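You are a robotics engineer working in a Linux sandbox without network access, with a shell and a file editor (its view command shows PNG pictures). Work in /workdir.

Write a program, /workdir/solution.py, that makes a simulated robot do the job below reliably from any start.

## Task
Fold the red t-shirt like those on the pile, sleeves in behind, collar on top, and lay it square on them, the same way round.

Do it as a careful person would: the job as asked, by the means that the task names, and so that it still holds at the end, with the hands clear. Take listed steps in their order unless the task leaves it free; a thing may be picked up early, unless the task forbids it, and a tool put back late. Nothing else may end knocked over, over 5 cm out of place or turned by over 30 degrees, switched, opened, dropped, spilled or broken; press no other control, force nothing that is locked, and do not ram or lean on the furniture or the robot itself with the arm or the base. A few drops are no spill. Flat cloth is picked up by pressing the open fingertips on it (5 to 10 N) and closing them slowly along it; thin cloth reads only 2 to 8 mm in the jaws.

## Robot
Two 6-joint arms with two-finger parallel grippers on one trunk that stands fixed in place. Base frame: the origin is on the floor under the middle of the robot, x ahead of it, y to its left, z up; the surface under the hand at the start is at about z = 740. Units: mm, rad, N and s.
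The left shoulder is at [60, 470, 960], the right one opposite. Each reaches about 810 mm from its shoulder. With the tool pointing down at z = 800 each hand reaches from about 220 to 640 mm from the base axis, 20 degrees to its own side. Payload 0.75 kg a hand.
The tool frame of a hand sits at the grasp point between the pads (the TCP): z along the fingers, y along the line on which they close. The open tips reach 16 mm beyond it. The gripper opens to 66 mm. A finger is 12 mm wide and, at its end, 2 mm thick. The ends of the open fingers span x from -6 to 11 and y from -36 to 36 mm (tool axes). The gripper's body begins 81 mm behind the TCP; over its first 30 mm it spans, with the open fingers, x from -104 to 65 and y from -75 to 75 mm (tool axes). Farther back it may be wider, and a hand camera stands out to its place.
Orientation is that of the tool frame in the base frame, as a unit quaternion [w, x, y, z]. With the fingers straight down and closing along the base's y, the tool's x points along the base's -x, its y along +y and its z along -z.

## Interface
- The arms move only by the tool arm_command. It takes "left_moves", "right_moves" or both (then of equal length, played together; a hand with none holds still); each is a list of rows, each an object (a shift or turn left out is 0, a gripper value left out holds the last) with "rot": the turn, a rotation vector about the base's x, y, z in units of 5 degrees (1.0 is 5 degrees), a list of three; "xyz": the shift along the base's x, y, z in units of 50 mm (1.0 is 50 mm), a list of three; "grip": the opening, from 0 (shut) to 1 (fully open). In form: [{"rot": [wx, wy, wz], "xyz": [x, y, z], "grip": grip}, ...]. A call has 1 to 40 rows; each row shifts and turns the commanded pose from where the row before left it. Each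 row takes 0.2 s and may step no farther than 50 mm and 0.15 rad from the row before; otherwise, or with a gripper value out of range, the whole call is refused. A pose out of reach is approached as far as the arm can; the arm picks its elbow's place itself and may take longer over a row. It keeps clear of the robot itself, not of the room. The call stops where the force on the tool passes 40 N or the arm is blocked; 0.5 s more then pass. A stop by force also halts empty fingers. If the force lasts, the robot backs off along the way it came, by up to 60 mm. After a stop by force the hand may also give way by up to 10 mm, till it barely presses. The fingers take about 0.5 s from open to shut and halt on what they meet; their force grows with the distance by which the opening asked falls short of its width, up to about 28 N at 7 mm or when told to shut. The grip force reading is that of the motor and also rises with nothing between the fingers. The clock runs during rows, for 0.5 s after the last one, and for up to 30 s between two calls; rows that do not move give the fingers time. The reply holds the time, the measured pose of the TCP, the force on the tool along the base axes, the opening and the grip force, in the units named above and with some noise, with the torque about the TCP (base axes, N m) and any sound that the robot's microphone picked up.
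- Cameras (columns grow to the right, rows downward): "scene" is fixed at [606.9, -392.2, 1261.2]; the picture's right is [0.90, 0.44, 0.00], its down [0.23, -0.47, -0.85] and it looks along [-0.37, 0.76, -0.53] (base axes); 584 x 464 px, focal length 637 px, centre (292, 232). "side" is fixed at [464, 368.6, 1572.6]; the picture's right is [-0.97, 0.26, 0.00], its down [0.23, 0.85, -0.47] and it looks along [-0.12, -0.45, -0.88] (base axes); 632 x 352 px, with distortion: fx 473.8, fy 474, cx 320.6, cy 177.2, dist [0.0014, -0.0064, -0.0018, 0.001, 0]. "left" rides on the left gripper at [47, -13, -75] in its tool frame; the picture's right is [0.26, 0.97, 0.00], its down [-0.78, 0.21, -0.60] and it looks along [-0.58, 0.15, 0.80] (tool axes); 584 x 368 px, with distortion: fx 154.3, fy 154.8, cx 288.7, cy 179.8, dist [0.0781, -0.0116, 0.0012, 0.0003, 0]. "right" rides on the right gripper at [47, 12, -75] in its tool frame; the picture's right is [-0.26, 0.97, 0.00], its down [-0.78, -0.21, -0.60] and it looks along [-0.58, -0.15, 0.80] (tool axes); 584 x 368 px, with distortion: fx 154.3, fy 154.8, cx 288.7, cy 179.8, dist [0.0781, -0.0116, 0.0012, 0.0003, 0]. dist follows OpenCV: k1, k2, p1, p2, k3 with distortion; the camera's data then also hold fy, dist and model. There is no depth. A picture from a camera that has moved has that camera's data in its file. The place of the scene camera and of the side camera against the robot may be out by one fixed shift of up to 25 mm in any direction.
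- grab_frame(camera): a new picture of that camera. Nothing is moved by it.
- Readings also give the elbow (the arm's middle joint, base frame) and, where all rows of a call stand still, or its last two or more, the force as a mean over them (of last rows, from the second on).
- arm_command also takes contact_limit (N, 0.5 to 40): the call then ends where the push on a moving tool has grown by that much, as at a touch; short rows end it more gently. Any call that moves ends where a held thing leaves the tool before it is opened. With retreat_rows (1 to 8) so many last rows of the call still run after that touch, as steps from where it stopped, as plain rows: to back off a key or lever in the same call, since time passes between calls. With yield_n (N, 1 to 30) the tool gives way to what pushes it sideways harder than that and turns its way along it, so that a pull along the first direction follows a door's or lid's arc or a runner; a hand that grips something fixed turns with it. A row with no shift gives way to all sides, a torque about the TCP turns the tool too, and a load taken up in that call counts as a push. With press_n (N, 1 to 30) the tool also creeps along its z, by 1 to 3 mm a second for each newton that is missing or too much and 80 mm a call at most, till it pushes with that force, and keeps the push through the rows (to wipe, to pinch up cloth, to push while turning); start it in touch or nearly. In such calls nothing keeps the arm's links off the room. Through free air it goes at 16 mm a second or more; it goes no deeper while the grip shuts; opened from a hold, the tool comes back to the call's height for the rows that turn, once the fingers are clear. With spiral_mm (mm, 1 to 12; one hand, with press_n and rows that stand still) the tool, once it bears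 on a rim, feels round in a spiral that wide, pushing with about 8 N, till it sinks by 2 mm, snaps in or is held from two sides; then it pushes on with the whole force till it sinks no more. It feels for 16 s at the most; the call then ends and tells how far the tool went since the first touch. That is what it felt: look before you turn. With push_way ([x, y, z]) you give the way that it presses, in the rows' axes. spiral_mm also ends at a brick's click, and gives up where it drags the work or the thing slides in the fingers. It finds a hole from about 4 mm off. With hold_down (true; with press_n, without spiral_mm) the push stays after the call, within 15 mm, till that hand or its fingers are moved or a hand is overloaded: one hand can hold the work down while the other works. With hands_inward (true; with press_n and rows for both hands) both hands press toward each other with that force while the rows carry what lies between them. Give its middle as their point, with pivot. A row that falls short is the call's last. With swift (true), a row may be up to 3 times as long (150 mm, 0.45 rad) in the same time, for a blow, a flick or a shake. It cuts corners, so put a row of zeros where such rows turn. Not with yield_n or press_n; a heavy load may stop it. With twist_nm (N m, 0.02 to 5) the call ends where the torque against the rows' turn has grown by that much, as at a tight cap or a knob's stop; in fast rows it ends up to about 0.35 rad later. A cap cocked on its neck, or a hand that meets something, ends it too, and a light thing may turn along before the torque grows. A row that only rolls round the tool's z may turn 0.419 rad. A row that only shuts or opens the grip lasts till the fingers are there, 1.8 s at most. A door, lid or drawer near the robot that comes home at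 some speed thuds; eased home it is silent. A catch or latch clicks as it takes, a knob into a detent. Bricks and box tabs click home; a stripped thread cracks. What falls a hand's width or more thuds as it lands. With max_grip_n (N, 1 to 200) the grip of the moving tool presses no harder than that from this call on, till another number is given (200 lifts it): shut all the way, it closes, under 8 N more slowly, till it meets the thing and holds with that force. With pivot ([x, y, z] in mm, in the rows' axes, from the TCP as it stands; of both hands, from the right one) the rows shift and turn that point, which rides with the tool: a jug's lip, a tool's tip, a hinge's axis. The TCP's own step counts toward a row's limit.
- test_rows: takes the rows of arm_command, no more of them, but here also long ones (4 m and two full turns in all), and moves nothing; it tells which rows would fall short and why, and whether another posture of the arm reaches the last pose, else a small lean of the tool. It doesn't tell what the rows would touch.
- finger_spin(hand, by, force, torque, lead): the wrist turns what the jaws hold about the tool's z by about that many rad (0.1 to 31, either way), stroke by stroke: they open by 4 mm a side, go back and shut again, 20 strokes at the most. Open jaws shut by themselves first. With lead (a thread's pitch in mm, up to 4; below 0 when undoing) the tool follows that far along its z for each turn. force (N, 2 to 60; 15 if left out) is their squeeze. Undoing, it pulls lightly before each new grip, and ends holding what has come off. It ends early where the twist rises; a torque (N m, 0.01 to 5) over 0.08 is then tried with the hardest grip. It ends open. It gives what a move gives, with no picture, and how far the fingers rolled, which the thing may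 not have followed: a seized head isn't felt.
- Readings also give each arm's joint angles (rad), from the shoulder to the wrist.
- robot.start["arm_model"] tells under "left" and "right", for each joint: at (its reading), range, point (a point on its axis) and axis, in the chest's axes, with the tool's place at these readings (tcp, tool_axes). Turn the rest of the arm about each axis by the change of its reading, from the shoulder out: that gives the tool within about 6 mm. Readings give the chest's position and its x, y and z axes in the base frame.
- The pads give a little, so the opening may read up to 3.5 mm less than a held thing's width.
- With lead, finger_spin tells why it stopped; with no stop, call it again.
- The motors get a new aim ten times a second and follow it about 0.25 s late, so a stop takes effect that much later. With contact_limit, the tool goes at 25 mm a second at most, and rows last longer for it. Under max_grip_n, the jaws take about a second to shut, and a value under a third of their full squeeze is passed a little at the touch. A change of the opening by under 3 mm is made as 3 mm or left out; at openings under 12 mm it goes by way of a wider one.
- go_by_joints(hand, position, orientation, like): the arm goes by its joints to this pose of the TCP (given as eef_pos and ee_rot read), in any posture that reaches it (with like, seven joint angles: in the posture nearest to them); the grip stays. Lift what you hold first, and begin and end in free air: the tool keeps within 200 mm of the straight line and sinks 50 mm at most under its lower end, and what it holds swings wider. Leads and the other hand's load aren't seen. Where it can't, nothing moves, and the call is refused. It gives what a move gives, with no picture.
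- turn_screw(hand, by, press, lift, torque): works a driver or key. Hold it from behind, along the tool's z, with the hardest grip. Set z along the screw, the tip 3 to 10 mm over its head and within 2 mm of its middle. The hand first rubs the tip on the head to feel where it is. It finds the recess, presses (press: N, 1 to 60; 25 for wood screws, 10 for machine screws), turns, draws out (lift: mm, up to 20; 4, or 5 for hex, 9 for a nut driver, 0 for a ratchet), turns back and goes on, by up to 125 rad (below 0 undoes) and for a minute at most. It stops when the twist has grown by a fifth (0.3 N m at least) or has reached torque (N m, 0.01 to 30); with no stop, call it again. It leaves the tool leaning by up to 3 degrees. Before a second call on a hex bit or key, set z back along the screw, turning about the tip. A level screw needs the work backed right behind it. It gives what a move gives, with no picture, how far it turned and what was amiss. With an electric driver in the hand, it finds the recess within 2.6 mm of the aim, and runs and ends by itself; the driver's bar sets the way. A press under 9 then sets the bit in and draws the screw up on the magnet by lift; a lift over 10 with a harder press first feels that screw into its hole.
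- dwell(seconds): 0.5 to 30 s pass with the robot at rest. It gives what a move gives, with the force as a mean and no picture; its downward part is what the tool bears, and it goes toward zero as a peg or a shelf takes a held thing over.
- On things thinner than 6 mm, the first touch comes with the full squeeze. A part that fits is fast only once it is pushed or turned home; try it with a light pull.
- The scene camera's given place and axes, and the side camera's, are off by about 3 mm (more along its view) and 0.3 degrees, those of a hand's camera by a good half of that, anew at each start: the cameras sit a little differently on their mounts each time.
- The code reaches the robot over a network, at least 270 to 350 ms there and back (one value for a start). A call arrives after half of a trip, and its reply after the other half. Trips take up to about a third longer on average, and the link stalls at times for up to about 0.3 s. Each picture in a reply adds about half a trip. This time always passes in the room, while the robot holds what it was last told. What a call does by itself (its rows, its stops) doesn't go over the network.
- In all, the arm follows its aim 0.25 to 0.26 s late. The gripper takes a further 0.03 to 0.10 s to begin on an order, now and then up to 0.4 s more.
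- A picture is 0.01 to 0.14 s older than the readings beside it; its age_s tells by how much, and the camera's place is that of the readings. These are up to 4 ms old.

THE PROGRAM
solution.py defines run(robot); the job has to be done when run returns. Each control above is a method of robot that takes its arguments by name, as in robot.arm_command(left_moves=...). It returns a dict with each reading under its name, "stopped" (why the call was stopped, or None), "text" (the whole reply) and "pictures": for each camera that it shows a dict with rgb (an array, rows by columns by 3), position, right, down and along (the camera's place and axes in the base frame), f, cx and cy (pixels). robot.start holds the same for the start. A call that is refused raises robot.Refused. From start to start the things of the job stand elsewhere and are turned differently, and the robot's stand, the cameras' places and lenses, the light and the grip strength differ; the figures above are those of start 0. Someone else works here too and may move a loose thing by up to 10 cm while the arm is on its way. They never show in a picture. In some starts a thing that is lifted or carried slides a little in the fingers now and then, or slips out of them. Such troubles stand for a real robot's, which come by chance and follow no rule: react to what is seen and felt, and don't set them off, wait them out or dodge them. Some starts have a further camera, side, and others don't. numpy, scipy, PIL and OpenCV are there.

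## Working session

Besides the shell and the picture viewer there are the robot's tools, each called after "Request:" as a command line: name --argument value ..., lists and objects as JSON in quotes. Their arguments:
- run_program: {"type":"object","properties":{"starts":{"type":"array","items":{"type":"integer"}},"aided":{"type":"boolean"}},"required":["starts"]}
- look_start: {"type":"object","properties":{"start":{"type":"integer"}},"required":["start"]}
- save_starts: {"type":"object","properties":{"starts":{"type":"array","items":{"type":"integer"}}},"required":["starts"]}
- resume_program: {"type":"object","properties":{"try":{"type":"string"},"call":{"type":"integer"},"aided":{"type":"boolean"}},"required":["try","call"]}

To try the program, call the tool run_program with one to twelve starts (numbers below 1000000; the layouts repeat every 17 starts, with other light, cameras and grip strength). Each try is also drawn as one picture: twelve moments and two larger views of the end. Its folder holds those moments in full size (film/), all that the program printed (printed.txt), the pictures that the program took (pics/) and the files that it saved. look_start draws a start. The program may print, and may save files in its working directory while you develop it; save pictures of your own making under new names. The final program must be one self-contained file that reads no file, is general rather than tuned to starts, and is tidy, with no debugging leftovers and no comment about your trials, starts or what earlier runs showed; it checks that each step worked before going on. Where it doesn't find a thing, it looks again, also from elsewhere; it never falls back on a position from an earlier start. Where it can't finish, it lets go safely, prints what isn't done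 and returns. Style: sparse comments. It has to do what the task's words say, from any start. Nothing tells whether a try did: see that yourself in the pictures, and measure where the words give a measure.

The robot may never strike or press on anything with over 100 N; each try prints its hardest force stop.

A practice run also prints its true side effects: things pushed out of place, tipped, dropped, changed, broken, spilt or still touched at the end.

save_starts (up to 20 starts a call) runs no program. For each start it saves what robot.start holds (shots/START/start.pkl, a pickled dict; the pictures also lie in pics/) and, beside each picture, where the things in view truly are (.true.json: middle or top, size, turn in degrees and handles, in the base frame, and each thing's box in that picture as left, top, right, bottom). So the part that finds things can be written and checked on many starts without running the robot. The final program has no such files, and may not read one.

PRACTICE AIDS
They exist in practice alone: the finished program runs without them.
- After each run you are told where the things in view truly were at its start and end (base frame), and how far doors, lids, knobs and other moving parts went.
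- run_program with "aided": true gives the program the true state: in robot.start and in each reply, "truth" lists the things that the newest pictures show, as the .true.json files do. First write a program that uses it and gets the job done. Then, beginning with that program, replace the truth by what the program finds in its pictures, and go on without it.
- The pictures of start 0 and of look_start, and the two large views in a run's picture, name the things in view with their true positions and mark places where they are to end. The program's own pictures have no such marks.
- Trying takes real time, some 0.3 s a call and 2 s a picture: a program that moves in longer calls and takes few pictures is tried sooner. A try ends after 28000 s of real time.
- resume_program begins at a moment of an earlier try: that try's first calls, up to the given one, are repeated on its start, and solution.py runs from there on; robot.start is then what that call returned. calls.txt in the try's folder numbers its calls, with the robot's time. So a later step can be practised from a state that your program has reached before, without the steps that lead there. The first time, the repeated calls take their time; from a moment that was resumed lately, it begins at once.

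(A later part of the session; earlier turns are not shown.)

```bash
cd /workdir; cat p_job.py
```

```text
PRESS = TABLE + 12
TOUCH = TABLE + 26
DOWN = dict(push_way=[0, 0, -1])
LOOKS = ({'left': pose((430, 420), 1130, -90, (0, -25)), 'right': pose((400, -250), 1130, 90, (0, 25))},
         {'left': pose((330, 300), 1130, -20, (-12, -12)), 'right': pose((330, -170), 1130, 20, (-8, 10))},
         {'left': pose((480, 330), 1080, -60, (5, -10)), 'right': pose((430, -200), 1080, 60, (10, 15))})
# Where the shirt has to lie for each fold so that both hands reach it, and by how much it may be off.
STATIONS = (((445, 75, 89), (35, 25, 9)), ((400, 75, 89), (75, 55, 20)), ((468, 50, 0), (45, 40, 18)))


class Job:
    def __init__(self, robot):
        self.robot = robot
        self.arms = Arms(robot)
        self.eyes = Eyes()
        self.scene = None
        self.shirt = None
        self.folds = 0

    def view(self, camera):
        picture = self.robot.grab_frame(camera=camera)['pictures'][camera]
        return View(camera, picture, self.arms.wrist(camera) if camera in HANDS else None)

    def shoot(self, poses):
        self.arms.travel(poses, opening=0., rest=4)
        views = [self.view(camera) for camera in [*poses, 'scene']]
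        self.scene = views[-1]
        if self.shirt is not None:
            self.eyes.register(views)
        return views

    def disturbed(self):
        """True if bare table shows where there was cloth at the last look."""
        cloth = cv2.erode(self.scene.cloth, disc(9))
        gone = (cloth & self.view('scene').bare).sum()
        LOG('  gone', gone, cloth.sum())
        return gone > max(.04 * cloth.sum(), 300)

    def pile_looks(self):
        x, y = (450, 550) if self.eyes.pile is None else self.eyes.pile[:2]
        return [{'left': pose((x + dx, y + dy), z, yaw)} for dx, dy, z, yaw in
                ((-30, 15, 1165, -90), (0, -20, 1120, 0), (10, -110, 1080, 40))]

    def survey(self):
        """Finds the table, the flat shirt and the pile."""
        views = self.shoot({**LOOKS[0], **self.pile_looks()[0]})
        for poses in LOOKS:
            views += self.shoot(poses)[:2]
            if self.eyes.calibrate(views):
                shirt, (seen, match, _) = self.eyes.find_shirt(views, np.r_[[0.] * 4, [100.] * 6], 0, 180, np.inf, True)
                if seen > .8 and match > .9:
                    self.shirt = shirt
                    trace_shirt(self, 'survey', seen, match, _)
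                    return self.locate_pile(views)
        raise Unfinished('no shirt is seen lying flat')

    def locate_pile(self, views=()):
        views = list(views)
        for k in range(0 if views else 1, 4):
            if k:
                views += self.shoot(self.pile_looks()[k - 1])
            pile, (seen, match, _) = self.eyes.find_pile(views, shirt_outline(self.shirt, self.folds))
            trace_pile(self, pile, seen, match)
            if match > .85:
                self.eyes.pile = pile
                if seen > .93 or k == 3:
                    return
        raise Unfinished('the pile is not seen')

    def locate_shirt(self, expected=None, folded=0):
        """Finds the shirt as it should be after the last step or, failing that, as it was before."""
        guesses = [(self.shirt, self.folds)]
        if expected is not None:
            guesses.insert(0, (expected, self.folds + folded))
        views = []
        for poses in LOOKS:
            views += self.shoot(poses)
            found = []
            for guess, self.folds in guesses:
                self.shirt, (seen, match, spill) = self.eyes.find_shirt(views, guess, self.folds, *(
                    (30, 160) if poses is LOOKS[0] else (60, 400)))
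                trace_shirt(self, 'look', seen, match, spill)
                if seen > .9 and match > .93 and spill < 25:
                    return
                found.append((match * min(seen / .7, 1) - spill / 600, self.shirt, self.folds))
        score, self.shirt, self.folds = max(found, key=lambda f: f[0])
        if score < .75:
            raise Unfinished('the shirt has rumpled')

    def press_points(self, goal):
        """A spot on the cloth for each hand that stays in its reach all the way to the goal."""
        inset, span, reach = (70, 120, 680) if self.folds == 2 else (40, 180, 590)
        grid = np.mgrid[-220:221:10, -160:161:10].reshape(2, -1).T.astype(float)
        depth = -outside(to_base(grid, self.shirt), shirt_outline(self.shirt, self.folds))
        grid = grid[depth > min(inset, depth.max() - 8)]
        halfway = (self.shirt[:3] + goal) / 2
        points = {}
        for hand in HANDS:
            far = np.max([np.linalg.norm(to_base(grid, p) - SHOULDER[hand][:2], axis=1)
                          for p in (self.shirt, halfway, goal)], 0)
            wish = SIDE[hand] * span * way(0 if self.folds == 2 else 80 - halfway[2])
            points[hand] = grid[np.argmin(np.linalg.norm(grid - wish, axis=1) + 3 * np.maximum(far - reach, 0))]
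        return points

    def slide(self, station):
        """Presses the fingertips on the cloth and carries it over the table."""
        start = self.shirt[:3]
        goal = np.r_[station[:2], start[2] + np.clip(1.05 * wrap(station[2] - start[2]), -105, 105)]
        points = self.press_points(goal)
        strip = self.folds == 2
        yaws = {'left': 0, 'right': 0} if strip else {'left': -90, 'right': 50}

        def hands(t, z):
            p = start + t * (goal - start) + np.sin(np.pi * t) * np.array([0 if strip else 12, 8, 0])
            return {h: pose(to_base(points[h], p), z, yaws[h] + (t - .5) * (goal - start)[2]) for h in HANDS}

        self.arms.hover(hands(0, TABLE + 90), 33. if strip else 53.)
        if self.disturbed():
            return self.locate_shirt()
        if self.arms.move([hands(0, PRESS)], 200):
            press = dict(press_n=7, wait=3, **DOWN) if strip else {}
            self.arms.move([hands(t, PRESS) for t in np.linspace(0, 1, 9)[1:]], 130, **press)
        self.arms.move([self.arms.shifted(HANDS, 90 * UP)], 200)
        self.locate_shirt(np.r_[goal, self.shirt[3:]])

    def pinch(self, spots, opening, least):
        """Pinches the cloth up at these poses, again where a hand got less than `least`. False if it has been moved."""
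        arms = self.arms
        arms.hover({h: q + np.r_[75 * UP, 0, 0, 0] for h, q in spots.items()}, opening)
        if self.disturbed():
            return False
        hands = list(spots)
        for attempt in range(4):
            arms.move([{h: spots[h] for h in hands}], 200, opening)
            for _ in range(4):
                steps = int(max(arms.width(h) for h in hands) / T['pstep']) + 1
                rows = {h: [(arms.aim[h] - np.r_[.2 * (k + 1) * UP, 0, 0, 0], w) for k, w in enumerate(
                    [None, None, *np.linspace(arms.width(h), 0, steps + 1)[1:], 0, 0, 0])] for h in hands}
                if arms.play(rows, press_n=6 + attempt, **DOWN) and all(arms.width(h) < 16 for h in hands):
                    break
            hands = [h for h in hands if not (least if attempt < 2 else 1.5) < arms.width(h) < 16]
            if not hands:
                return True
            opening = min(opening + 10, OPEN)
            arms.move([arms.shifted(hands, 8 * UP)], 100, 12.)
            arms.move([arms.shifted(hands, 45 * UP)], 100, 26.)
            arms.move([arms.shifted(hands, 0 * UP)], 100, opening)
        raise Unfinished('the fingers get no hold of the cloth')

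    def fold_side(self):
        """Lifts the shirt along the fold line till side and sleeve hang, and lays it down over them."""
        side, (hem, top), back, over = ((1, T['w1'], T['back1'], T['over1']), (-1, T['w2'], 135, T['over2']))[self.folds]
        ends = to_base([(448 - MIDDLE, side * top), (22 - MIDDLE, side * hem)], self.shirt)
        along = heading(ends[0] - ends[1])
        out = side * way(along + 90)

        def hands(s, z, taut=4):
            return {h: pose(p + s * out + SIDE[h] * taut * way(along), z, along - 90 - 90 * SIDE[h])
                    for h, p in zip(HANDS, ends)}

        if not self.pinch(hands(0, PRESS, 0), 46., 1.5):
            return self.locate_shirt()
        lift = [hands(-back * share, TOUCH + z) for share, z in ((.08, 59), (.4, 137), (1, 180))]
        lay = [hands(-back * .6, TOUCH + 94), hands(over * .3 - back * .25, TOUCH + 38), hands(over, TOUCH + 18)]
        if self.arms.carry(lift, 200, retreat=1):
            self.arms.carry(lay, 160)
        self.arms.let_go(HANDS)
        expected = self.shirt.copy()
        expected[:2] += (over + 10) * out
        expected[4 + 3 * self.folds:7 + 3 * self.folds] = np.linspace(hem, top, 3)
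        self.locate_shirt(expected, 1)

    def fold_across(self):
        """Lifts the strip by its middle and lays it down, the hem half first."""
        s = self.shirt
        CUT = T['cut']
        left, right = (np.interp(CUT, np.linspace(s[3], 440, 3), w) for w in (s[4:7], s[7:10]))
        middle = to_base((CUT - MIDDLE, (left - right) / 2), s)
        half, splay = T['half'], np.interp(T['half'], [28, 35, 45, 55], [34, 29, 24, 19])

        # The hands lean apart so that their bodies clear each other.
        def hands(p, z, turn, lean, taut=T['xtaut']):
            return {h: pose(p + SIDE[h] * (half + taut) * way(turn + 90), z, turn + 90 * SIDE[h],
                            lean * way(turn) - SIDE[h] * splay * way(turn + 90)) for h in HANDS}

        if not self.pinch(hands(middle, PRESS, s[2], 0, 0), T['xop'], 3.7):
            return self.locate_shirt()
        stops = [hands(middle + (20, 0), TABLE + 120, s[2], 10), hands(middle + (75, -20), TABLE + 210, 0, 27)]
        stops += [hands(np.array([x, 8]), TABLE + z, 0, lean) for x, z, lean in T['xlay']]
        self.arms.carry(stops, T['xspeed'], retreat=.4)
        self.arms.let_go(HANDS)
        self.locate_shirt(np.r_[330, 6, 0, CUT, s[4:]], 1)

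    def fold_edge(self):
        """The middle of the folded shirt's near edge, and its heading."""
        s = self.shirt
        skew = np.degrees((s[6] - s[9] - s[4] + s[7]) / 2 / (470 - s[3]))
        return np.r_[to_base((s[3] - MIDDLE, (s[4] + s[5] - s[7] - s[8]) / 4), s), s[2] + skew]

    def scoop(self):
        """Runs a fingertip in under the near edge and shuts on all layers. False if the shirt has been moved."""
        edge = self.fold_edge()
        lean, second, last = T['scoop']
        rise = 25

        def hand(depth, opening, z=TABLE + 3):
            return by_fingertip(pose(to_base((depth, 0), edge), z, edge[2] - 90, lean * way(edge[2])), opening)

        for first in (-12, -20, -20):
            self.arms.hover({'left': hand(first, OPEN, TABLE + 80)}, OPEN)
            if first == -12 and self.disturbed():
                return False
            self.arms.move([{'left': hand(first, OPEN)}], 200)
            rows = [(hand(d, OPEN), OPEN) for d in np.r_[[first] * 3, np.arange(first, second + 1, 4.)]]
            if self.arms.play({'left': rows}, press_n=2, **DOWN):
                self.arms.play({'left': [(hand(second + (last - second) * t, OPEN * (1 - t), TABLE + 3 + rise * t),
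                                          OPEN * (1 - t)) for t in np.r_[np.linspace(0, 1, 8)[1:], 1]]})
                if self.arms.width('left') > 3.5:
                    return True
            self.arms.move([self.arms.shifted(['left'], 6 * UP)], 100, 55.)
            self.arms.move([{'left': hand(first - 5, OPEN, TABLE + 20)}], 100, OPEN)
        raise Unfinished('the fingers get no hold of the folded shirt')

    def over_pile(self, u, z, lean, v=0.):
        """The fingertips at `u` beyond the pile's middle, leaned no more than the wrist allows there."""
        pile = self.eyes.pile
        tip = to_base((u, v + T['endv']), pile)
        lean = min(lean, np.interp(np.linalg.norm(tip - SHOULDER['left'][:2]), [150, 300, 450], [5, 18, 42]), 9 + z / 6)
        return {'left': by_fingertip(pose(tip, PILE_TOP + z, pile[2] - 90, lean * way(pile[2])))}

    def lay_on_pile(self):
        """Lifts the folded shirt till it hangs, and lays it down from the pile's far side to the near one."""
        arms, edge, lean, low, d = self.arms, self.fold_edge(), T['hang'], T['endz'], T['scoop'][2]
        end, H = d - 136 + T['endu'], 238 - d
        lift = [{'left': by_fingertip(pose(to_base((d + u, 0), edge), TABLE + z, edge[2] - 90, l * way(edge[2])))}
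                for u, z, l in ((9, 90, 48), (52, H - 5, (48 + lean) / 2), (110, H + 62, lean))]
        if arms.carry(lift, 200, retreat=1):
            if T['snap']:
                trace_snap(self, ('scene', 'side'))
            if arms.carry([self.over_pile(175, H + 35, lean, -170), self.over_pile(178, H + 25, lean)], T['cspeed']):
                if arms.carry([self.over_pile(end + u, z, lean) for u, z in
                               ((1.12 * H, H + 5), (.7 * H, .78 * H), (.26 * H, .4 * H), (12, low + 12), (0, low))], T['lspeed']):
                    # The opening fingers tip the raised edge outward as they leave it.
                    k = T['wipe']
                    return arms.play({'left': [(self.over_pile(end - k * u, max(18 + z, low + z / 2), 13)['left'], opening)
                                               for u, z, opening in ((4, 1, 16), (10, 2, 28), (15, 5, 36), (19, 12, 36),
                                                                     (24, 22, 36), (30, 34, 36), (33, 50, 36), (26, 75, 36))]})
        arms.let_go(['left'], OPEN)

    def pat(self):
        pile = self.eyes.pile
        for u in T['pats']:
            above, on = ({'left': pose(to_base((u, 0), pile), PILE_TOP + z, pile[2])} for z in (95, T['patz']))
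            self.arms.travel(above, T['patop'])
            self.arms.move([on], 150)
            self.arms.play({'left': [(on['left'], w) for w in np.linspace(T['patop'], OPEN, 7)[1:]]})
        self.arms.move([above])

    def push(self, point, shift, ground):
        """Drags the folded shirt by the open fingertips; `ground` is the height of what it lies on."""
        yaw = wrap(2 * (heading(shift) - 60)) / 2 - 30
        lean = np.array([0, 6.])
        self.arms.travel({'left': pose(point, ground + 95, yaw, lean)}, OPEN)
        self.arms.move([{'left': pose(point, ground + 24, yaw, lean)}], 150)
        shift = shift * (1 + 9 / np.linalg.norm(shift))
        self.arms.move([{'left': pose(point + shift, ground + 24, yaw, lean)}], 50, wait=3, rest=2, press_n=4, **DOWN)
        self.arms.move([self.arms.shifted(['left'], np.r_[-8 * way(heading(shift)), 80])])

    def offset_on_pile(self):
        """How far the shirt lies off the pile's middle, in the pile's axes. None if it is not on it."""
        views = []
        for poses in self.pile_looks():
            views += self.shoot(poses)
            over = self.eyes.overhang(views)
            trace_end(self, views, over)
            if over is not None:
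                break
        else:
            raise Unfinished('the pile is not seen')
        if over.max() > 150 or self.eyes.stray(views) > 200:
            return None
        over = np.maximum(over, 0)
        return over[:2] - over[2:]

    def stack(self):
        for _ in range(4):
            self.locate_pile()
            edge = self.fold_edge()
            if edge[0] < 322:
                self.push(to_base((135, 0), edge), np.array([345 - edge[0], 20]), TABLE)
            elif self.scoop():
                self.lay_on_pile()
                self.offset_on_pile()
                self.pat()
                offset = self.offset_on_pile()
                if offset is not None:
                    return self.square_up(offset)
            self.locate_shirt()
        raise Unfinished('the shirt is folded but not on the pile')

    def square_up(self, offset):
        pile = self.eyes.pile
        if T['nudge']:
            self.push(to_base(-np.array(T['nudge']) / 2, pile), to_base(T['nudge'], pile) - pile[:2], PILE_TOP)
            offset = self.offset_on_pile()
        for _ in range(3):
            if offset is None or np.abs(offset).max() < T['tol']:
                break
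            self.push(to_base(np.clip(offset / 2, -60, 60), pile), to_base(-offset, pile) - pile[:2], PILE_TOP)
            offset = self.offset_on_pile()
        if offset is None or np.abs(offset).max() > 25:
            raise Unfinished('the shirt does not lie square on the pile')

    def work(self):
        self.survey()
        for _ in range(14):
            if self.folds == 3:
                return self.stack()
            station, slack = np.array(STATIONS[self.folds], float)
            off = self.shirt[:3] - station
            if (np.abs(np.r_[off[:2], wrap(off[2])]) > slack).any():
                self.slide(station)
            elif self.folds < 2:
                self.fold_side()
            else:
                self.fold_across()
        raise Unfinished('the shirt is not folded')


def run(robot):
    trace_start(robot)
    job = Job(robot)
    try:
        job.work()
    except Unfinished as why:
        job.arms.withdraw()
        print('Not done:', why)
        LOG('NOT DONE', why)
```

```bash
cd /workdir; cat e6_job.py; cat reach.py lib0.py; cat dry.py; cat kin.py; cat oc.py stage.py endv.py
```

```text
DOWN = dict(push_way=[0, 0, -1])
def piles(robot,tag):
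    out={}
    for c in ('side','scene'):
        r=robot.grab_frame(camera=c)
        for t in r['truth']:
            if t['name'].startswith('folded'): out['top' if t['centre'][2]>762 else 'bot']=np.r_[t['centre'][:2],t['yaw']+90,t['centre'][2]]
    LOG('PILES',tag,*[(k,v.tolist()) for k,v in out.items()],out['top']-out['bot'] if len(out)==2 else '');return out
def run(robot):
    trace_start(robot);A=Arms(robot);n=startno(robot)
    A.travel({'left':pose((350,300),1000,0)},OPEN)
    P=piles(robot,'start');p=P['top']
    F,V,dy,at0={14:(6,60,-90,(0,0)),2:(14,60,-90,(0,0)),7:(22,60,-90,(0,0)),4:(14,150,0,(0,0)),3:(14,60,-90,(0,-60)),1:(14,60,-90,(0,60)),9:(3,60,-90,(0,0)),8:(14,25,-90,(0,0))}[n]
    yaw=p[2]+dy
    def drag(a,b,F):
        a=np.add(a,at0);b=np.add(b,at0)
        A.hover({'left':pose(to_base(a,p),PILE_TOP+70,yaw)},OPEN)
        A.move([{'left':pose(to_base(a,p),PILE_TOP+8,yaw)}],100)
        A.move([{'left':pose(to_base(b,p),PILE_TOP+8,yaw)}],V,wait=10,rest=2,press_n=F,**DOWN)
        piles(robot,'pressed')
        A.move([A.shifted(['left'],80*UP)])
        A.travel({'left':pose((350,300),1000,0)},OPEN)
    drag((0,0),(0,-60),F);piles(robot,'drag -v')
    drag((0,-60),(0,-120),F);piles(robot,'drag -v')
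    drag((0,-120),(0,-20),F);piles(robot,'drag +v')
    drag((0,-20),(80,-20),F);piles(robot,'drag +u')
    drag((80,-20),(0,-20),F);piles(robot,'drag -u')
from lib0 import *
import kin
np.set_printoptions(suppress=True,precision=2,linewidth=200)
def hands(p,z,turn,lean,sp=(24,24),half=48):
    return {h: pose(p + SIDE[h]*half*way(turn+90), z, turn+90*SIDE[h], lean*way(turn)-SIDE[h]*s*way(turn+90)) for h,s in zip(HANDS,sp)}
def reach2(h,q,lim=592):
    q=q.copy()
    while stretch(h,q)>lim and np.hypot(*q[4:])<85: q[4:]+=way(heading(q[:3]-SHOULDER[h]))
    return q
Q0={'left':[-.6,.8,0,1.2,.4,.9,1.8],'right':[.9,.8,0,1.2,.3,.9,2.2]}
def ev(P,lay,v=0):
    P=np.array(P,float);out=[];q={h:np.array(Q0[h],float) for h in HANDS};res={h:[] for h in HANDS}
    st=[hands(np.array([455,-80]),752,0,0),hands(np.array([470,-75]),870,0,8),hands(np.array([490,-60]),1000,P[2]/3,18)]+[hands(to_base((u,0),P),782+z,P[2],l) for u,z,l in lay]
    for h in HANDS:
        line=np.array([reach2(h,s[h]) for s in st])
        for t in np.linspace(0,len(st)-1,4*len(st)-3):
            x=np.array([np.interp(t,range(len(st)),c) for c in line.T]);q[h],e=kin.ik(h,x[:3],rotation(x),q[h])
            if t==0: q[h],e=kin.ik(h,x[:3],rotation(x),q[h])
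            res[h].append(np.r_[q[h][4:],e,to_own(x[4:],np.r_[0,0,P[2]])])
        r=np.array(res[h])
        if v: print(h);print(r[::4].T)
        out.append(f"{h[0]} q5min {r[:,1].min():.2f} dq4 {np.abs(np.diff(r[:,0])).max():.2f} q6 {r[:,2].min():.2f}..{r[:,2].max():.2f} err {r[:,3].max():.0f} lean u {r[12::4,4].round()} v {r[12::4,5].round()}")
    print(P,' | '.join(out))
if __name__=='__main__':
    lay=((160,262,25),(105,238,25),(30,205,22),(-45,140,16),(-93,52,8))
    for P in ((340,170,0),(350,180,-10),(360,195,-20),(365,205,-30),(390,205,-30),(380,230,-30),(390,190,-15),(375,215,-40)): ev(P,lay)
    ev((360,195,-20),lay,1)
import cv2
import numpy as np
from scipy.spatial.transform import Rotation as Rot, Slerp

TABLE = 740.
HANDS = ('left', 'right')
UP = np.array([0., 0., 1.])


def way(deg):
    return np.array([np.cos(np.radians(deg)), np.sin(np.radians(deg))])


def heading(d):
    return np.degrees(np.arctan2(d[1], d[0]))


def wrap(deg):
    return (deg + 180) % 360 - 180


def at(p, z):
    return np.array([p[0], p[1], z], float)


def to_base(points, pose):
    """pose is x, y, heading; points are (along, to the left)."""
    return np.asarray(points, float) @ np.array([way(pose[2]), way(pose[2] + 90)]) + pose[:2]


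def to_own(points, pose):
    return (np.asarray(points, float) - pose[:2]) @ np.array([way(pose[2]), way(pose[2] + 90)]).T


def disc(n):
    return cv2.getStructuringElement(cv2.MORPH_ELLIPSE, (n, n))


def filled(mask, least):
    out = np.zeros_like(mask)
    for c in cv2.findContours(mask, cv2.RETR_EXTERNAL, cv2.CHAIN_APPROX_NONE)[0]:
        if cv2.contourArea(c) >= least:
            cv2.drawContours(out, [c], 0, 1, -1)
    return out


def segment(rgb):
    """Masks of red cloth, of the print on it and of the bare table."""
    f = cv2.GaussianBlur(rgb.astype('f4'), (0, 0), .7) + 6
    hue = np.dstack([np.log(f[..., 0] / f[..., 1]), np.log(f[..., 1] / f[..., 2])])
    a, b = hue[..., 0], hue[..., 1]
    lit = f.max(2) > 40
    seed = cv2.morphologyEx((lit & (a - b > .33) & (a > .33)).astype('u1'), cv2.MORPH_OPEN, disc(5))
    none = np.zeros_like(seed)
    if seed.sum() < 200:
        return none, none, none
    red = np.median(hue[seed > 0], 0)
    ring = (cv2.dilate(seed, disc(31)) > cv2.dilate(filled(seed, 0), disc(7))) & lit & (b > red[1] + .14)
    if ring.sum() < 100:
        return none, none, none
    wood = np.median(hue[ring], 0)
    share = (hue - wood) @ (red - wood) / ((red - wood) @ (red - wood))
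    cloth = cv2.morphologyEx((lit & (share > .5)).astype('u1'), cv2.MORPH_OPEN, disc(3))
    whole = filled(cloth, 150)
    woody = lit & (a + b > wood.sum() - .2) & (b > wood[1] - .13)
    pale = (f[..., 1] > 1.5 * np.median(f[..., 1][seed > 0])) & (share < .5)
    enclosed = cv2.morphologyEx(whole, cv2.MORPH_CLOSE, disc(25)) > 0
    cream = cv2.morphologyEx((enclosed & pale & ~woody).astype('u1'), cv2.MORPH_OPEN, disc(3))
    whole = filled(whole | cream, 150)
    ink = whole & pale
    bare = cv2.morphologyEx((woody & (whole == 0)).astype('u1'), cv2.MORPH_OPEN, disc(3))
    count, label = cv2.connectedComponents(cv2.morphologyEx(bare | whole, cv2.MORPH_CLOSE, disc(5)))
    bare &= np.isin(label, label[cv2.erode(seed, disc(5)) > 0]).astype('u1')
    return whole, ink, bare


def border(mask, keep, step=4):
    """Points of the mask's outline where `keep` holds, away from the picture's rim."""
    out = [np.zeros((0, 2))]
    for c in cv2.findContours(mask, cv2.RETR_EXTERNAL, cv2.CHAIN_APPROX_NONE)[0]:
        c = c[:, 0]
        if len(c) > 40:
            t = (np.roll(c, -3, 0) - np.roll(c, 3, 0)).astype(float)
            normal = np.c_[-t[:, 1], t[:, 0]] / (np.hypot(*t.T)[:, None] + 1e-9)
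            ok = keep[c[:, 1], c[:, 0]] & (c > 2).all(1) & (c < np.array(mask.shape[::-1]) - 3).all(1)
            out.append((c + .5 * normal)[ok][::step])
    return np.vstack(out)


def outside(points, polygon):
    """Signed distance from an anticlockwise polygon, positive outside."""
    e = np.roll(polygon, -1, 0) - polygon
    x, y = points[:, :1] - polygon[:, 0], points[:, 1:] - polygon[:, 1]
    t = np.clip((x * e[:, 0] + y * e[:, 1]) / ((e * e).sum(1) + 1e-9), 0, 1)
    dist = np.sqrt(((x - t * e[:, 0]) ** 2 + (y - t * e[:, 1]) ** 2).min(1))
    crossed = ((y < 0) != (y < e[:, 1])) & ((x * e[:, 1] - y * e[:, 0]) * e[:, 1] < 0)
    return np.where(crossed.sum(1) % 2, -dist, dist)


class View:
    """One picture as rays. `slip` corrects its pose: a turn (degrees) about the mount's pivot and axes, and a shift."""

    def __init__(self, camera, picture, mount=None):
        self.camera = camera
        self.origin = np.array(picture['position'], float)
        u, _, v = np.linalg.svd([picture['right'], picture['down'], picture['along']])
        self.axes = u @ v
        self.pivot, self.mount_axes = mount or (self.origin, self.axes)
        f = picture['f']
        self.lens = np.array([[f, 0, picture['cx']], [0, picture.get('fy', f), picture['cy']], [0, 0, 1.]])
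        self.dist = np.array(picture.get('dist', [0] * 5), float)
        self.slip = np.zeros(6)
        self.cloth, self.ink, self.bare = segment(np.asarray(picture['rgb']))
        step = 4 if camera in HANDS else 7
        self.edge = self.rays(border(self.cloth, cv2.dilate(self.bare, disc(7)) > 0, step))
        top = cv2.morphologyEx(self.bare | self.cloth, cv2.MORPH_CLOSE, disc(5))
        rim = self.rays(border(top, cv2.dilate(self.cloth, disc(9)) == 0, step))
        if len(rim) > 10:
            flat = lambda d: (d @ self.axes.T)[:, :2] / (d @ self.axes[2])[:, None] * f
            every = flat(self.rays(border(top, np.ones_like(top, bool), 1))).astype('f4')
            rim = rim[outside(flat(rim), cv2.convexHull(every)[:, 0].astype(float)) > -5]
        self.rim = rim[rim[:, 2] < -.25]

    def rays(self, pixels):
        if not len(pixels):
            return np.zeros((0, 3))
        n = cv2.undistortPointsIter(pixels.reshape(-1, 1, 2).astype(float), self.lens, self.dist,
                                    None, None, (cv2.TERM_CRITERIA_COUNT, 25, 0))[:, 0]
        d = np.c_[n, np.ones(len(n))] @ self.axes
        return d / np.linalg.norm(d, axis=1)[:, None]

    def corrected(self, slip):
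        turn = Rot.from_rotvec(np.radians(slip[:3]) @ self.mount_axes).as_matrix()
        return turn, self.pivot + turn @ (self.origin - self.pivot) + slip[3:]

    def land(self, rays, z, slip=None):
        turn, o = self.corrected(self.slip if slip is None else slip)
        d = rays @ turn.T
        return o[:2] + d[:, :2] * ((z - o[2]) / np.minimum(d[:, 2], -.02))[:, None]

    def scale(self, rays):
        """Pixels to the millimetre where these rays land."""
        return min(self.lens[0, 0], 250) * np.abs(rays[:, 2]) ** 1.5 / (self.origin[2] - TABLE)

    def miss(self, rays, polygon, heights, slip=None):
        """By how many pixels the rays pass outside the polygon, drawn up between these heights."""
        return np.min([outside(self.land(rays, z, slip), polygon) for z in heights], 0) * self.scale(rays)

    def sample(self, image, points, z):
        """The image at these places; 0 where they are out of sight."""
        turn, o = self.corrected(self.slip)
        d = (np.dstack([points, np.full(points.shape[:2], z)]) - o) @ turn @ self.axes.T
        x, y = (d[..., i] / np.maximum(d[..., 2], 1e-3) for i in (0, 1))
        r = np.minimum(x * x + y * y, 6)
        k1, k2, p1, p2, k3 = self.dist
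        s = 1 + r * (k1 + r * (k2 + r * k3))
        u = (x * s + 2 * p1 * x * y + p2 * (r + 2 * x * x)) * self.lens[0, 0] + self.lens[0, 2]
        v = (y * s + 2 * p2 * x * y + p1 * (r + 2 * y * y)) * self.lens[1, 1] + self.lens[1, 2]
        return cv2.remap(image.astype('f4'), np.where(r < 5.5, u, -9).astype('f4'), v.astype('f4'), cv2.INTER_LINEAR)


def solve(values, priors, terms, widths):
    """Robust Gauss-Newton. values: name -> array; priors: name -> (mean, spread); terms: (function, names)."""
    index, size = {}, 0
    for name in priors:
        index[name] = np.arange(size, size + len(values[name]))
        size += len(values[name])
    for width in widths:
        lhs, rhs = np.zeros((size, size)), np.zeros(size)
        for name, (mean, spread) in priors.items():
            weight = 1 / np.asarray(spread, float) ** 2
            lhs[index[name], index[name]] += weight
            rhs[index[name]] += weight * (mean - values[name])
        for function, names in terms:
            args = [values[n] for n in names]
            r = function(*args)
            free = [(i, j) for i, n in enumerate(names) if n in priors for j in range(len(args[i]))]
            if not len(r) or not free:
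                continue
            slope = np.array([function(*args[:i], args[i] + .05 * np.eye(len(args[i]))[j], *args[i + 1:]) - r
                              for i, j in free]) / .05
            where = np.array([index[names[i]][j] for i, j in free])
            weighted = slope / (1 + (r / width) ** 2) ** 2 / max(width, 2) ** 2
            lhs[np.ix_(where, where)] += weighted @ slope.T
            rhs[where] -= weighted @ r
        step = np.linalg.solve(lhs, rhs)
        for name in priors:
            values[name] = values[name] + step[index[name]]
    return values


# Half of the flat shirt's outline: along from the hem, and across from the centre line.
HALF = np.array([(0, 179), (290, 179), (275, 218), (376, 280), (449, 153), (480, 70), (492, 58), (480, 32),
                 (476, 0)], float)
MIDDLE = 240.
FOLDED = (230., 205.)
PILE_TOP = TABLE + 42
FLAT = (TABLE + 3,)


def shirt_outline(shape, folds):
    """shape: pose of the middle, where the near end lies, and three half widths of each folded side."""
    sides = []
    for widths, folded in ((shape[4:7], folds > 0), (shape[7:10], folds > 1)):
        side = HALF
        if folded:
            shoulder = np.interp(widths[2], HALF[5:2:-1, 1], HALF[5:2:-1, 0])
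            side = np.vstack([np.c_[np.linspace(shape[3], shoulder, 3), widths], HALF[5:]])
        sides.append(side - (MIDDLE, 0))
    return to_base(np.vstack([sides[1] * (1, -1), sides[0][-2::-1]]), shape)


def pile_outline(shape):
    """shape: pose, length, width."""
    a, b = shape[3] / 2, shape[4] / 2
    half = np.array([(-a, b - 12), (0, b), (a - 25, b), (a, b - 15)])
    return to_base(np.vstack([half * (1, -1), half[::-1]]), shape)


def table_outline(t):
    """t: near, far, right and left edge, and the turn."""
    return to_base([(t[0], t[2]), (t[1], t[2]), (t[1], t[3]), (t[0], t[3])], np.array([0, 0, t[4]]))


class Chart:
    """The views merged from above: cloth counts 1, bare table -1, what is unseen 0."""
    CELL = 5.

    def __init__(self, views, table, z):
        self.corner = table_outline(table).min(0) - 40
        x, y = (np.arange(a, b + 40, self.CELL) for a, b in zip(self.corner, table_outline(table).max(0)))
        self.points = np.dstack(np.meshgrid(x, y, indexing='ij'))
        cloth = sum(v.sample(v.cloth, self.points, z) for v in views)
        bare = sum(v.sample(v.bare, self.points, z) for v in views)
        self.value = ((cloth - bare) / np.maximum(cloth + bare, 1)).astype('f4')
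        self.ink = sum(v.sample(v.ink, self.points, z) for v in views) / np.maximum(cloth, 1)

    def fill(self, polygon, size, corner):
        mask = np.zeros(size, 'u1')
        cv2.fillPoly(mask, [np.round((polygon - corner)[:, ::-1] / self.CELL * 8).astype('i4')], 1, shift=3)
        return mask

    def mask(self, polygon):
        return self.fill(polygon, self.value.shape, self.corner)

    def clear(self, polygon):
        self.value[cv2.dilate(self.mask(polygon), disc(7)) > 0] *= 0

    def search(self, outline, shape, turns, radius):
        """The shape, shifted and turned to where it matches best."""
        best, found = -np.inf, shape
        far = np.linalg.norm(self.points - shape[:2], axis=2) > radius
        for turn in turns:
            polygon = outline(np.r_[0, 0, shape[2] + turn, shape[3:]])
            n = int(np.abs(polygon).max() / self.CELL) + 7
            inside = self.fill(polygon, (2 * n + 1, 2 * n + 1), -n * self.CELL)
            score = cv2.filter2D(self.value, -1, 2. * inside - cv2.dilate(inside, disc(11)),
                                 borderType=cv2.BORDER_CONSTANT)
            score[far] = -np.inf
            k = np.unravel_index(score.argmax(), score.shape)
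            if score[k] > best:
                best, found = score[k], np.r_[self.points[k], shape[2] + turn, shape[3:]]
        return found

    def check(self, polygon):
        """The share of the polygon that was seen, the share of that which is cloth, and cloth around it (cm2)."""
        mask = self.mask(polygon)
        inside = self.value[mask > 0]
        seen = np.abs(inside) > .3
        around = cv2.dilate(mask, disc(31)) > cv2.dilate(mask, disc(7))
        return (seen.mean(), (inside > .3).sum() / max(seen.sum(), 1),
                (self.value[around] > .6).sum() * self.CELL ** 2 / 100)


SHOULDER = {'left': np.array([60., 470., 960.]), 'right': np.array([60., -470., 960.])}
SIDE = {'left': 1, 'right': -1}
OPEN = 66.


class Unfinished(Exception):
    pass


def pose(p, z, yaw, lean=(0., 0.)):
    """Fingers down and closing across `yaw`; `lean` is the way that they point, in degrees."""
    return np.r_[p[0], p[1], z, yaw, lean]


def rotation(q):
    return (Rot.from_rotvec([q[5], -q[4], 0], degrees=True) * Rot.from_euler('z', q[3], degrees=True)
            * Rot.from_quat([0, 1, 0, 0]))


def by_fingertip(q, opening=0.):
    """The pose that has the tip of the finger on the tool's -y side where q has the TCP."""
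    return q - np.r_[rotation(q).apply([0, -opening / 2 - 1, 16]), 0, 0, 0]


def stretch(hand, q):
    return np.linalg.norm(q[:3] - rotation(q).apply([0, 0, 200]) - SHOULDER[hand])


def in_reach(hand, q):
    """The pose, leaned outward as far as the arm needs it."""
    q = q.copy()
    while stretch(hand, q) > 592 and np.hypot(*q[4:]) < 50:
        q[4:] += way(heading(q[:3] - SHOULDER[hand]))
    return q


class Arms:
    def __init__(self, robot):
        self.robot = robot
        self.reply = robot.start
        self.aim = {h: self.read(h) for h in HANDS}

    def read(self, hand, near_yaw=0.):
        turn = Rot.from_quat(np.roll(self.reply[hand + '_ee_rot'], -1))
        z = turn.apply(UP)
        lean = np.degrees(np.arctan2(np.hypot(*z[:2]), -z[2])) * way(heading(z))
        rest = turn.inv() * rotation(np.r_[0, 0, 0, near_yaw, lean])
        return np.r_[self.reply[hand + '_eef_pos'], near_yaw + rest.as_rotvec(degrees=True)[2], lean]

    def wrist(self, hand):
        """The TCP, and the axes of the link before the last joint: the readings' error is steady in these."""
        model = self.robot.start['arm_model'][hand]
        roll = self.reply[hand + '_joint angles'][-1] * np.sign(np.dot(model['axis'][-1], model['tool_axes'][2]))
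        return self.read(hand)[:3], (rotation(self.read(hand)) * Rot.from_euler('z', -roll)).as_matrix().T

    def width(self, hand):
        return self.reply[hand + '_gripper_width']

    def settle(self, hands):
        """Counts the next rows from where the hands are read, which makes up for sag and creep."""
        for hand in hands:
            self.aim[hand] = self.read(hand, self.aim[hand][3])

    def play(self, paths, **options):
        """paths: hand -> list of (pose, opening or None). False if the robot stopped on the way."""
        for first in range(0, max(map(len, paths.values())), 40):
            moves = {}
            for hand, path in paths.items():
                rows = moves[hand + '_moves'] = []
                for q, opening in path[first:first + 40]:
                    turn = rotation(q) * rotation(self.aim[hand]).inv()
                    rows.append({'xyz': ((q - self.aim[hand])[:3] / 50).tolist(),
                                 'rot': (turn.as_rotvec(degrees=True) / 5).tolist()})
                    if opening is not None:
                        rows[-1]['grip'] = float(opening / OPEN)
                    self.aim[hand] = q
            try:
                self.reply = self.robot.arm_command(**moves, **options)
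            except self.robot.Refused as why:
                self.reply = {**self.robot.dwell(seconds=.5), 'stopped': str(why)}
            trace_move(self, paths)
            if self.reply.get('stopped') or 'press_n' in options:
                self.settle(paths)
            if self.reply.get('stopped'):
                return False
        return True

    def move(self, stops, speed=240., opening=None, wait=0, rest=0, late=0., **options):
        """stops: list of {hand: pose}; the hands pass them together, easing in and out."""
        lines = {h: np.array([self.aim[h]] + [in_reach(h, s[h]) for s in stops]) for h in stops[0]}
        legs = np.max([np.maximum(np.linalg.norm(d[:, :3], axis=1) / speed, np.linalg.norm(d[:, 3:], axis=1) / 40)
                       for d in (np.diff(line, axis=0) for line in lines.values())], 0)
        clock = np.r_[0, np.cumsum(legs + 1e-4)]
        count = int(np.ceil(clock[-1] / .2)) + 2
        pace = np.minimum(np.minimum(np.arange(count), np.arange(count)[::-1]) + .5, 2)
        times = np.r_[np.zeros(wait), np.cumsum(pace) / pace.sum(), np.ones(rest)] * clock[-1]
        return self.play({h: [(np.array([np.interp(t, clock, c) for c in line.T]),
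                               opening if t >= late * clock[-1] else None) for t in times]
                          for h, line in lines.items()}, **options)

    def carry(self, stops, speed, retreat=0.):
        """Moves held cloth. If it slips out within the first `retreat` of the way, the hands go back. True if held."""
        hands = list(stops[0])
        line = [self.shifted(hands, 0 * UP)] + stops
        passed = 0
        for _ in range(3):
            through = self.move(line[passed + 1:], speed)
            held = all(self.width(h) > 1.2 for h in hands)
            if through:
                break
            points = np.array([stop['left'][:3] for stop in line[passed:]])
            gaps = np.linalg.norm(points - self.aim['left'][:3], axis=1)
            passed += np.argmin(gaps[:-1] + gaps[1:] - np.linalg.norm(np.diff(points, axis=0), axis=1))
            if not held and passed < retreat * len(stops):
                self.move(line[passed::-1], 150)
                break
        return held

    def shifted(self, hands, shift):
        return {h: self.aim[h] + np.r_[shift, 0, 0, 0] for h in hands}

    def travel(self, goal, opening=None, rest=0):
        """Through free air, clear of the pile."""
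        high = lambda q, z: np.r_[q[:2], max(q[2], z), q[3:]]
        stops = [{h: high(self.aim[h], TABLE + 115) for h in goal}, {h: high(goal[h], TABLE + 115) for h in goal}, goal]
        for _ in range(2):
            if self.move(stops, opening=opening, rest=rest, late=.6):
                return
        raise Unfinished('the arm is blocked on its way')

    def hover(self, goal, opening):
        self.travel(goal, opening)
        self.settle(goal)

    def let_go(self, hands, opening=26.):
        self.play({h: [(self.aim[h] + np.r_[0, 0, dz, 0, 0, 0], opening) for dz in (.5, 1, 1)] for h in hands})
        self.move([self.shifted(hands, 70 * UP)])

    def withdraw(self):
        """Sets down what is still held and takes the hands clear."""
        holding = [h for h in HANDS if 1.2 < self.width(h) < 14]
        if holding:
            self.move([{h: np.r_[self.aim[h][:2], TABLE + 30, self.aim[h][3:]] for h in holding}], 100, contact_limit=15)
            self.let_go(holding, 40.)
        self.move([{h: np.r_[q[:2], max(q[2], TABLE + 200), q[3:]] for h, q in self.aim.items()}])


"kinematic dry run with ideal perception"
import sys,kin,pickle,importlib.util,numpy as np,io,contextlib
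sp=importlib.util.spec_from_file_location('s','solution.py');m=importlib.util.module_from_spec(sp);sp.loader.exec_module(m)
from t_per import truepile
n=int(sys.argv[1]);st=pickle.load(open(f'shots/{n}/start.pkl','rb'));st['stopped']=None
for h in m.HANDS: st[h+'_gripper_width']=8.
F=kin.Fake(st);pl=truepile(n)[0] if n!=13 else np.array([470,555,15.])
m.LOG=lambda *a:print(*a) if a and 't=' in str(a[0]) else None
m.View=lambda *a:None
F.grab_frame=lambda camera:{'pictures':{camera:None}}
S0=np.array(eval(sys.argv[2]) if len(sys.argv)>2 else [492,129,10.])
E=m.Eyes;E.calibrate=lambda s,v:setattr(s,"table",np.array([185,873,-199,738,0.])) or True;E.register=lambda s,v:None
E.find_shirt=lambda s,v,g,f,*a:(np.r_[S0,g[3:]] if len(a)==3 else g.copy(),(1,1,0))
E.find_pile=lambda s,v,sh:(np.r_[pl,230,205],(1,1,0))
E.overhang=lambda s,v:np.zeros(4);E.stray=lambda s,v:0;m.Job.disturbed=lambda s:False
m.run(F)
import numpy as np,pickle
from scipy.spatial.transform import Rotation as Rot
S=pickle.load(open('/workdir/shots/0/start.pkl','rb'))
def fk(h,q,M=S['arm_model']):
    m=M[h];R=np.eye(3);t=np.zeros(3);J=[];pts=[]
    for i in range(7):
        a=np.array(m['axis'][i]);p=np.array(m['point'][i])+[0,0,960]
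        J.append((R@a,R@p+t))
        if i==2: continue
        Ri=Rot.from_rotvec(a/np.linalg.norm(a)*(q[i]-m['at'][i])).as_matrix()
        t=t+R@(p-Ri@p);R=R@Ri
    P=R@(np.array(m['tcp'])+[0,0,960])+t
    return P,Rot.from_matrix(R@np.array(m['tool_axes']).T),J
def ik(h,P,R,q):
    q=np.array(q,float);rg=np.array(S['arm_model'][h]['range'])
    for it in range(60):
        p,r,J=fk(h,q);e=np.r_[P-p,200*(R*r.inv()).as_rotvec()]
        if np.linalg.norm(e)<.05:break
        A=np.array([np.r_[np.cross(a,p-o),200*a] for a,o in J]).T
        d=A.T@np.linalg.solve(A@A.T+100*np.eye(6),e);d*=min(1,.3/max(1e-9,np.abs(d).max()))
        q=np.clip(q+d,rg[:,0],rg[:,1])
    return q,np.linalg.norm(e)
BODY=np.array([[x,y,z] for x in(-104,-20,65) for y in(-75,0,75) for z in(-81,-111)]+[[60,0,-68],[-150,0,-130]],float)
class Fake:
    "kinematic stand-in for the robot: reports reach, joint and clearance trouble"
    class Refused(Exception):pass
    def __init__(s,start=S,verbose=True):
        s.start=dict(start);s.v=verbose
        s.q={h:np.array(start[h+'_joint angles']) for h in('left','right')}
        s.c={h:(np.array(start[h+'_eef_pos']),Rot.from_quat(np.roll(start[h+'_ee_rot'],-1))) for h in s.q}
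        s.t=0;s.st=dict(start)
    def arm_command(s,left_moves=None,right_moves=None,**kw):
        n=0
        for h,rows in(('left',left_moves),('right',right_moves)):
            if not rows:continue
            n=len(rows);assert n<=40
            worst=0;dq=0;clear=1e9;reach=0;qs=[]
            for r in rows:
                d=np.array(r.get('xyz',[0,0,0]))*50;w=np.radians(np.array(r.get('rot',[0,0,0]))*5)
                k=3 if kw.get('swift') else 1
                assert np.linalg.norm(d)<=50*k and np.linalg.norm(w)<=.15*k,(d,w)
                p,R=s.c[h];p=p+d;R=Rot.from_rotvec(w)*R;s.c[h]=(p,R)
                q,e=ik(h,p,R,s.q[h]);dq=max(dq,np.abs(q-s.q[h]).max());s.q[h]=q;worst=max(worst,e);qs.append(q)
                B=R.apply(BODY)+p
                clear=min(clear,np.maximum(B[:,0]-180,B[:,2]-833).min(),(B[:,2]-742).min(),(740-B[:,1]).min(),(865-B[:,0]).min())
                J=fk(h,q)[2];reach=max(reach,np.linalg.norm(J[5][1]-J[1][1]))
            qs=np.array(qs)
            if s.v:print(f'   [{h}] rows {n} ikerr {worst:.1f} dq {dq:.2f} clear {clear:.0f} reach {reach:.0f} q4 {qs[:,4].min():.2f}..{qs[:,4].max():.2f} q5 {qs[:,5].min():.2f}..{qs[:,5].max():.2f} q6 {qs[:,6].min():.2f}..{qs[:,6].max():.2f}','!!!!' if worst>1 or clear<12 or dq>.4 else '')
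            s.st[h+'_eef_pos']=list(np.round(s.c[h][0],1));s.st[h+'_ee_rot']=list(np.roll(s.c[h][1].as_quat(),1));s.st[h+'_joint angles']=list(s.q[h])
        s.t+=n*.2+.85;s.st['clock']=round(s.t,1)
        return dict(s.st)
    def grab_frame(s,camera): return dict(s.st)
    def dwell(s,seconds): return dict(s.st)
import sys,re,glob,numpy as np
np.set_printoptions(suppress=True,precision=0,linewidth=220)
run=int(sys.argv[1])
for d in sorted(glob.glob(f'runs/{run:03d}_start*'),key=lambda d:int(d.split('start')[1])):
    L=open(d+'/log.txt').read().split('\n');print('==',d.split('start')[1],L[0].split('{')[-1].split('}')[0].replace("'",'').replace(' ',''));tag=None;out={};p0=None;tp=None
    for l in L:
        if 'NOT DONE' in l or ('stopped' in l and 'pinch' not in l): print('   !',l[:170])
        if "TRUTH {'name': 'folded" in l:
            t=eval(l[8:])
            if t['centre'][2]>765: tp=np.r_[t['centre'][:2],t['yaw']+90];p0=tp if p0 is None else p0
        if l.startswith('PILE'): pile=np.array(l.split('[')[1].split(']')[0].split(),float)
        if l.startswith('SHIRT'):
            fr=np.array(l.split('[')[1].split(']')[0].split(),float);tag='f'+l.split()[2]
            if tag<'f2': tag=None
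        if 'trace_end' in l: tag='end';fr=tp if tp is not None else pile;ov=l[16:]
        if tag and "TRUTH {'name': 'red" in l:
            t=eval(l[8:]);a=np.radians(fr[2]);R=np.array([[np.cos(a),np.sin(a)],[-np.sin(a),np.cos(a)]])
            o=lambda c:np.c_[(np.array(c)[:,:2]-fr[:2])@R.T,np.array(c)[:,2]-740].round().astype(int)
            c=o(t['own_corners']);b=np.array(sorted(o(t['corners']).tolist()));n=sorted(b[:2].tolist(),key=lambda q:-q[1]);f=sorted(b[2:].tolist(),key=lambda q:-q[1]);k=o([t['neck']])[0]
            s=f"hem {c[0,1]:4d}{c[1,1]:4d} slv {c[2,1]:4d}{c[3,1]:4d} near {n[0][1]:4d}{n[1][1]:5d} ={n[0][1]-n[1][1]} far {f[0][1]:4d}{f[1][1]:5d} ={f[0][1]-f[1][1]}"
            if tag!='f2': s+=f" | u near {n[0][0]} {n[1][0]} far {f[0][0]} {f[1][0]} hem {c[0,0]} {c[1,0]} neck {k[0]},{k[1]} top {t['top_z']-740:.0f} zmin {min(c[:,2].min(),b[:,2].min())}"
            if tag=='end': s+=f" pile {tp-p0 if tp is not None else ''}{ov}"
            out[tag+('2' if tag=='end' and 'end' in out else '')]=s;tag=None
    for k,s in out.items(): print('  ',k.ljust(4),s)
import sys,glob,cv2,numpy as np
from mont import mont
# stage.py run starts|all pattern cols width [last]
run,ss,pat,cols,w=sys.argv[1:6]
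ds=sorted(glob.glob(f'runs/{int(run):03d}_start*'),key=lambda d:int(d.split('start')[1])) if ss=='all' else [f'runs/{int(run):03d}_start{s}' for s in ss.split(',')]
fs=[]
for d in ds:
    for p in pat.split(','):
        p,*i=p.split(':');g=sorted(glob.glob(f'{d}/m*_{p}.png'))
        if i: fs+=[g[int(i[0])] if g else None]
        else: fs+=g
mont([f or np.zeros((50,50,3),'u1') for f in fs],'v/a.png',int(cols),int(w),labels=[f.split('start')[1][:-4] if f else '' for f in fs])
import sys,glob,re,os,cv2,numpy as np
from vis import *
from mont import mont
# endv.py run : close-ups of the last side and scene pictures around the pile
run=int(sys.argv[1]);ims=[];lab=[];N=330
for d in sorted(glob.glob(f'runs/{run:03d}_start*'),key=lambda d:int(d.split('start')[1])):
    L=[l for l in open(d+'/log.txt') if l.startswith('PILE')]
    x,y=[float(t) for t in L[-1].split('[')[1].split(']')[0].split()[:2]]
    for cam in ('left','side','scene'):
        P=sorted(glob.glob(f'{d}/pics/*_{cam}.png'))
        if not P: ims.append(np.zeros((N,N,3),'u1'));lab.append('');continue
        g=P[-1];p=load(g);C=np.array([x,y,785],float);u,v=proj(p,C);R=p['f']*175/np.linalg.norm(C-p['position'])
        M=np.array([[2*R/N,0,u-R],[0,2*R/N,v-R]],float);ims.append(cv2.warpAffine(p['rgb'][...,::-1].copy(),M,(N,N),flags=cv2.INTER_CUBIC|cv2.WARP_INVERSE_MAP));lab.append(d.split('start')[1]+' '+cam)
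mont(ims,'v/a.png',6,N,lab)
```

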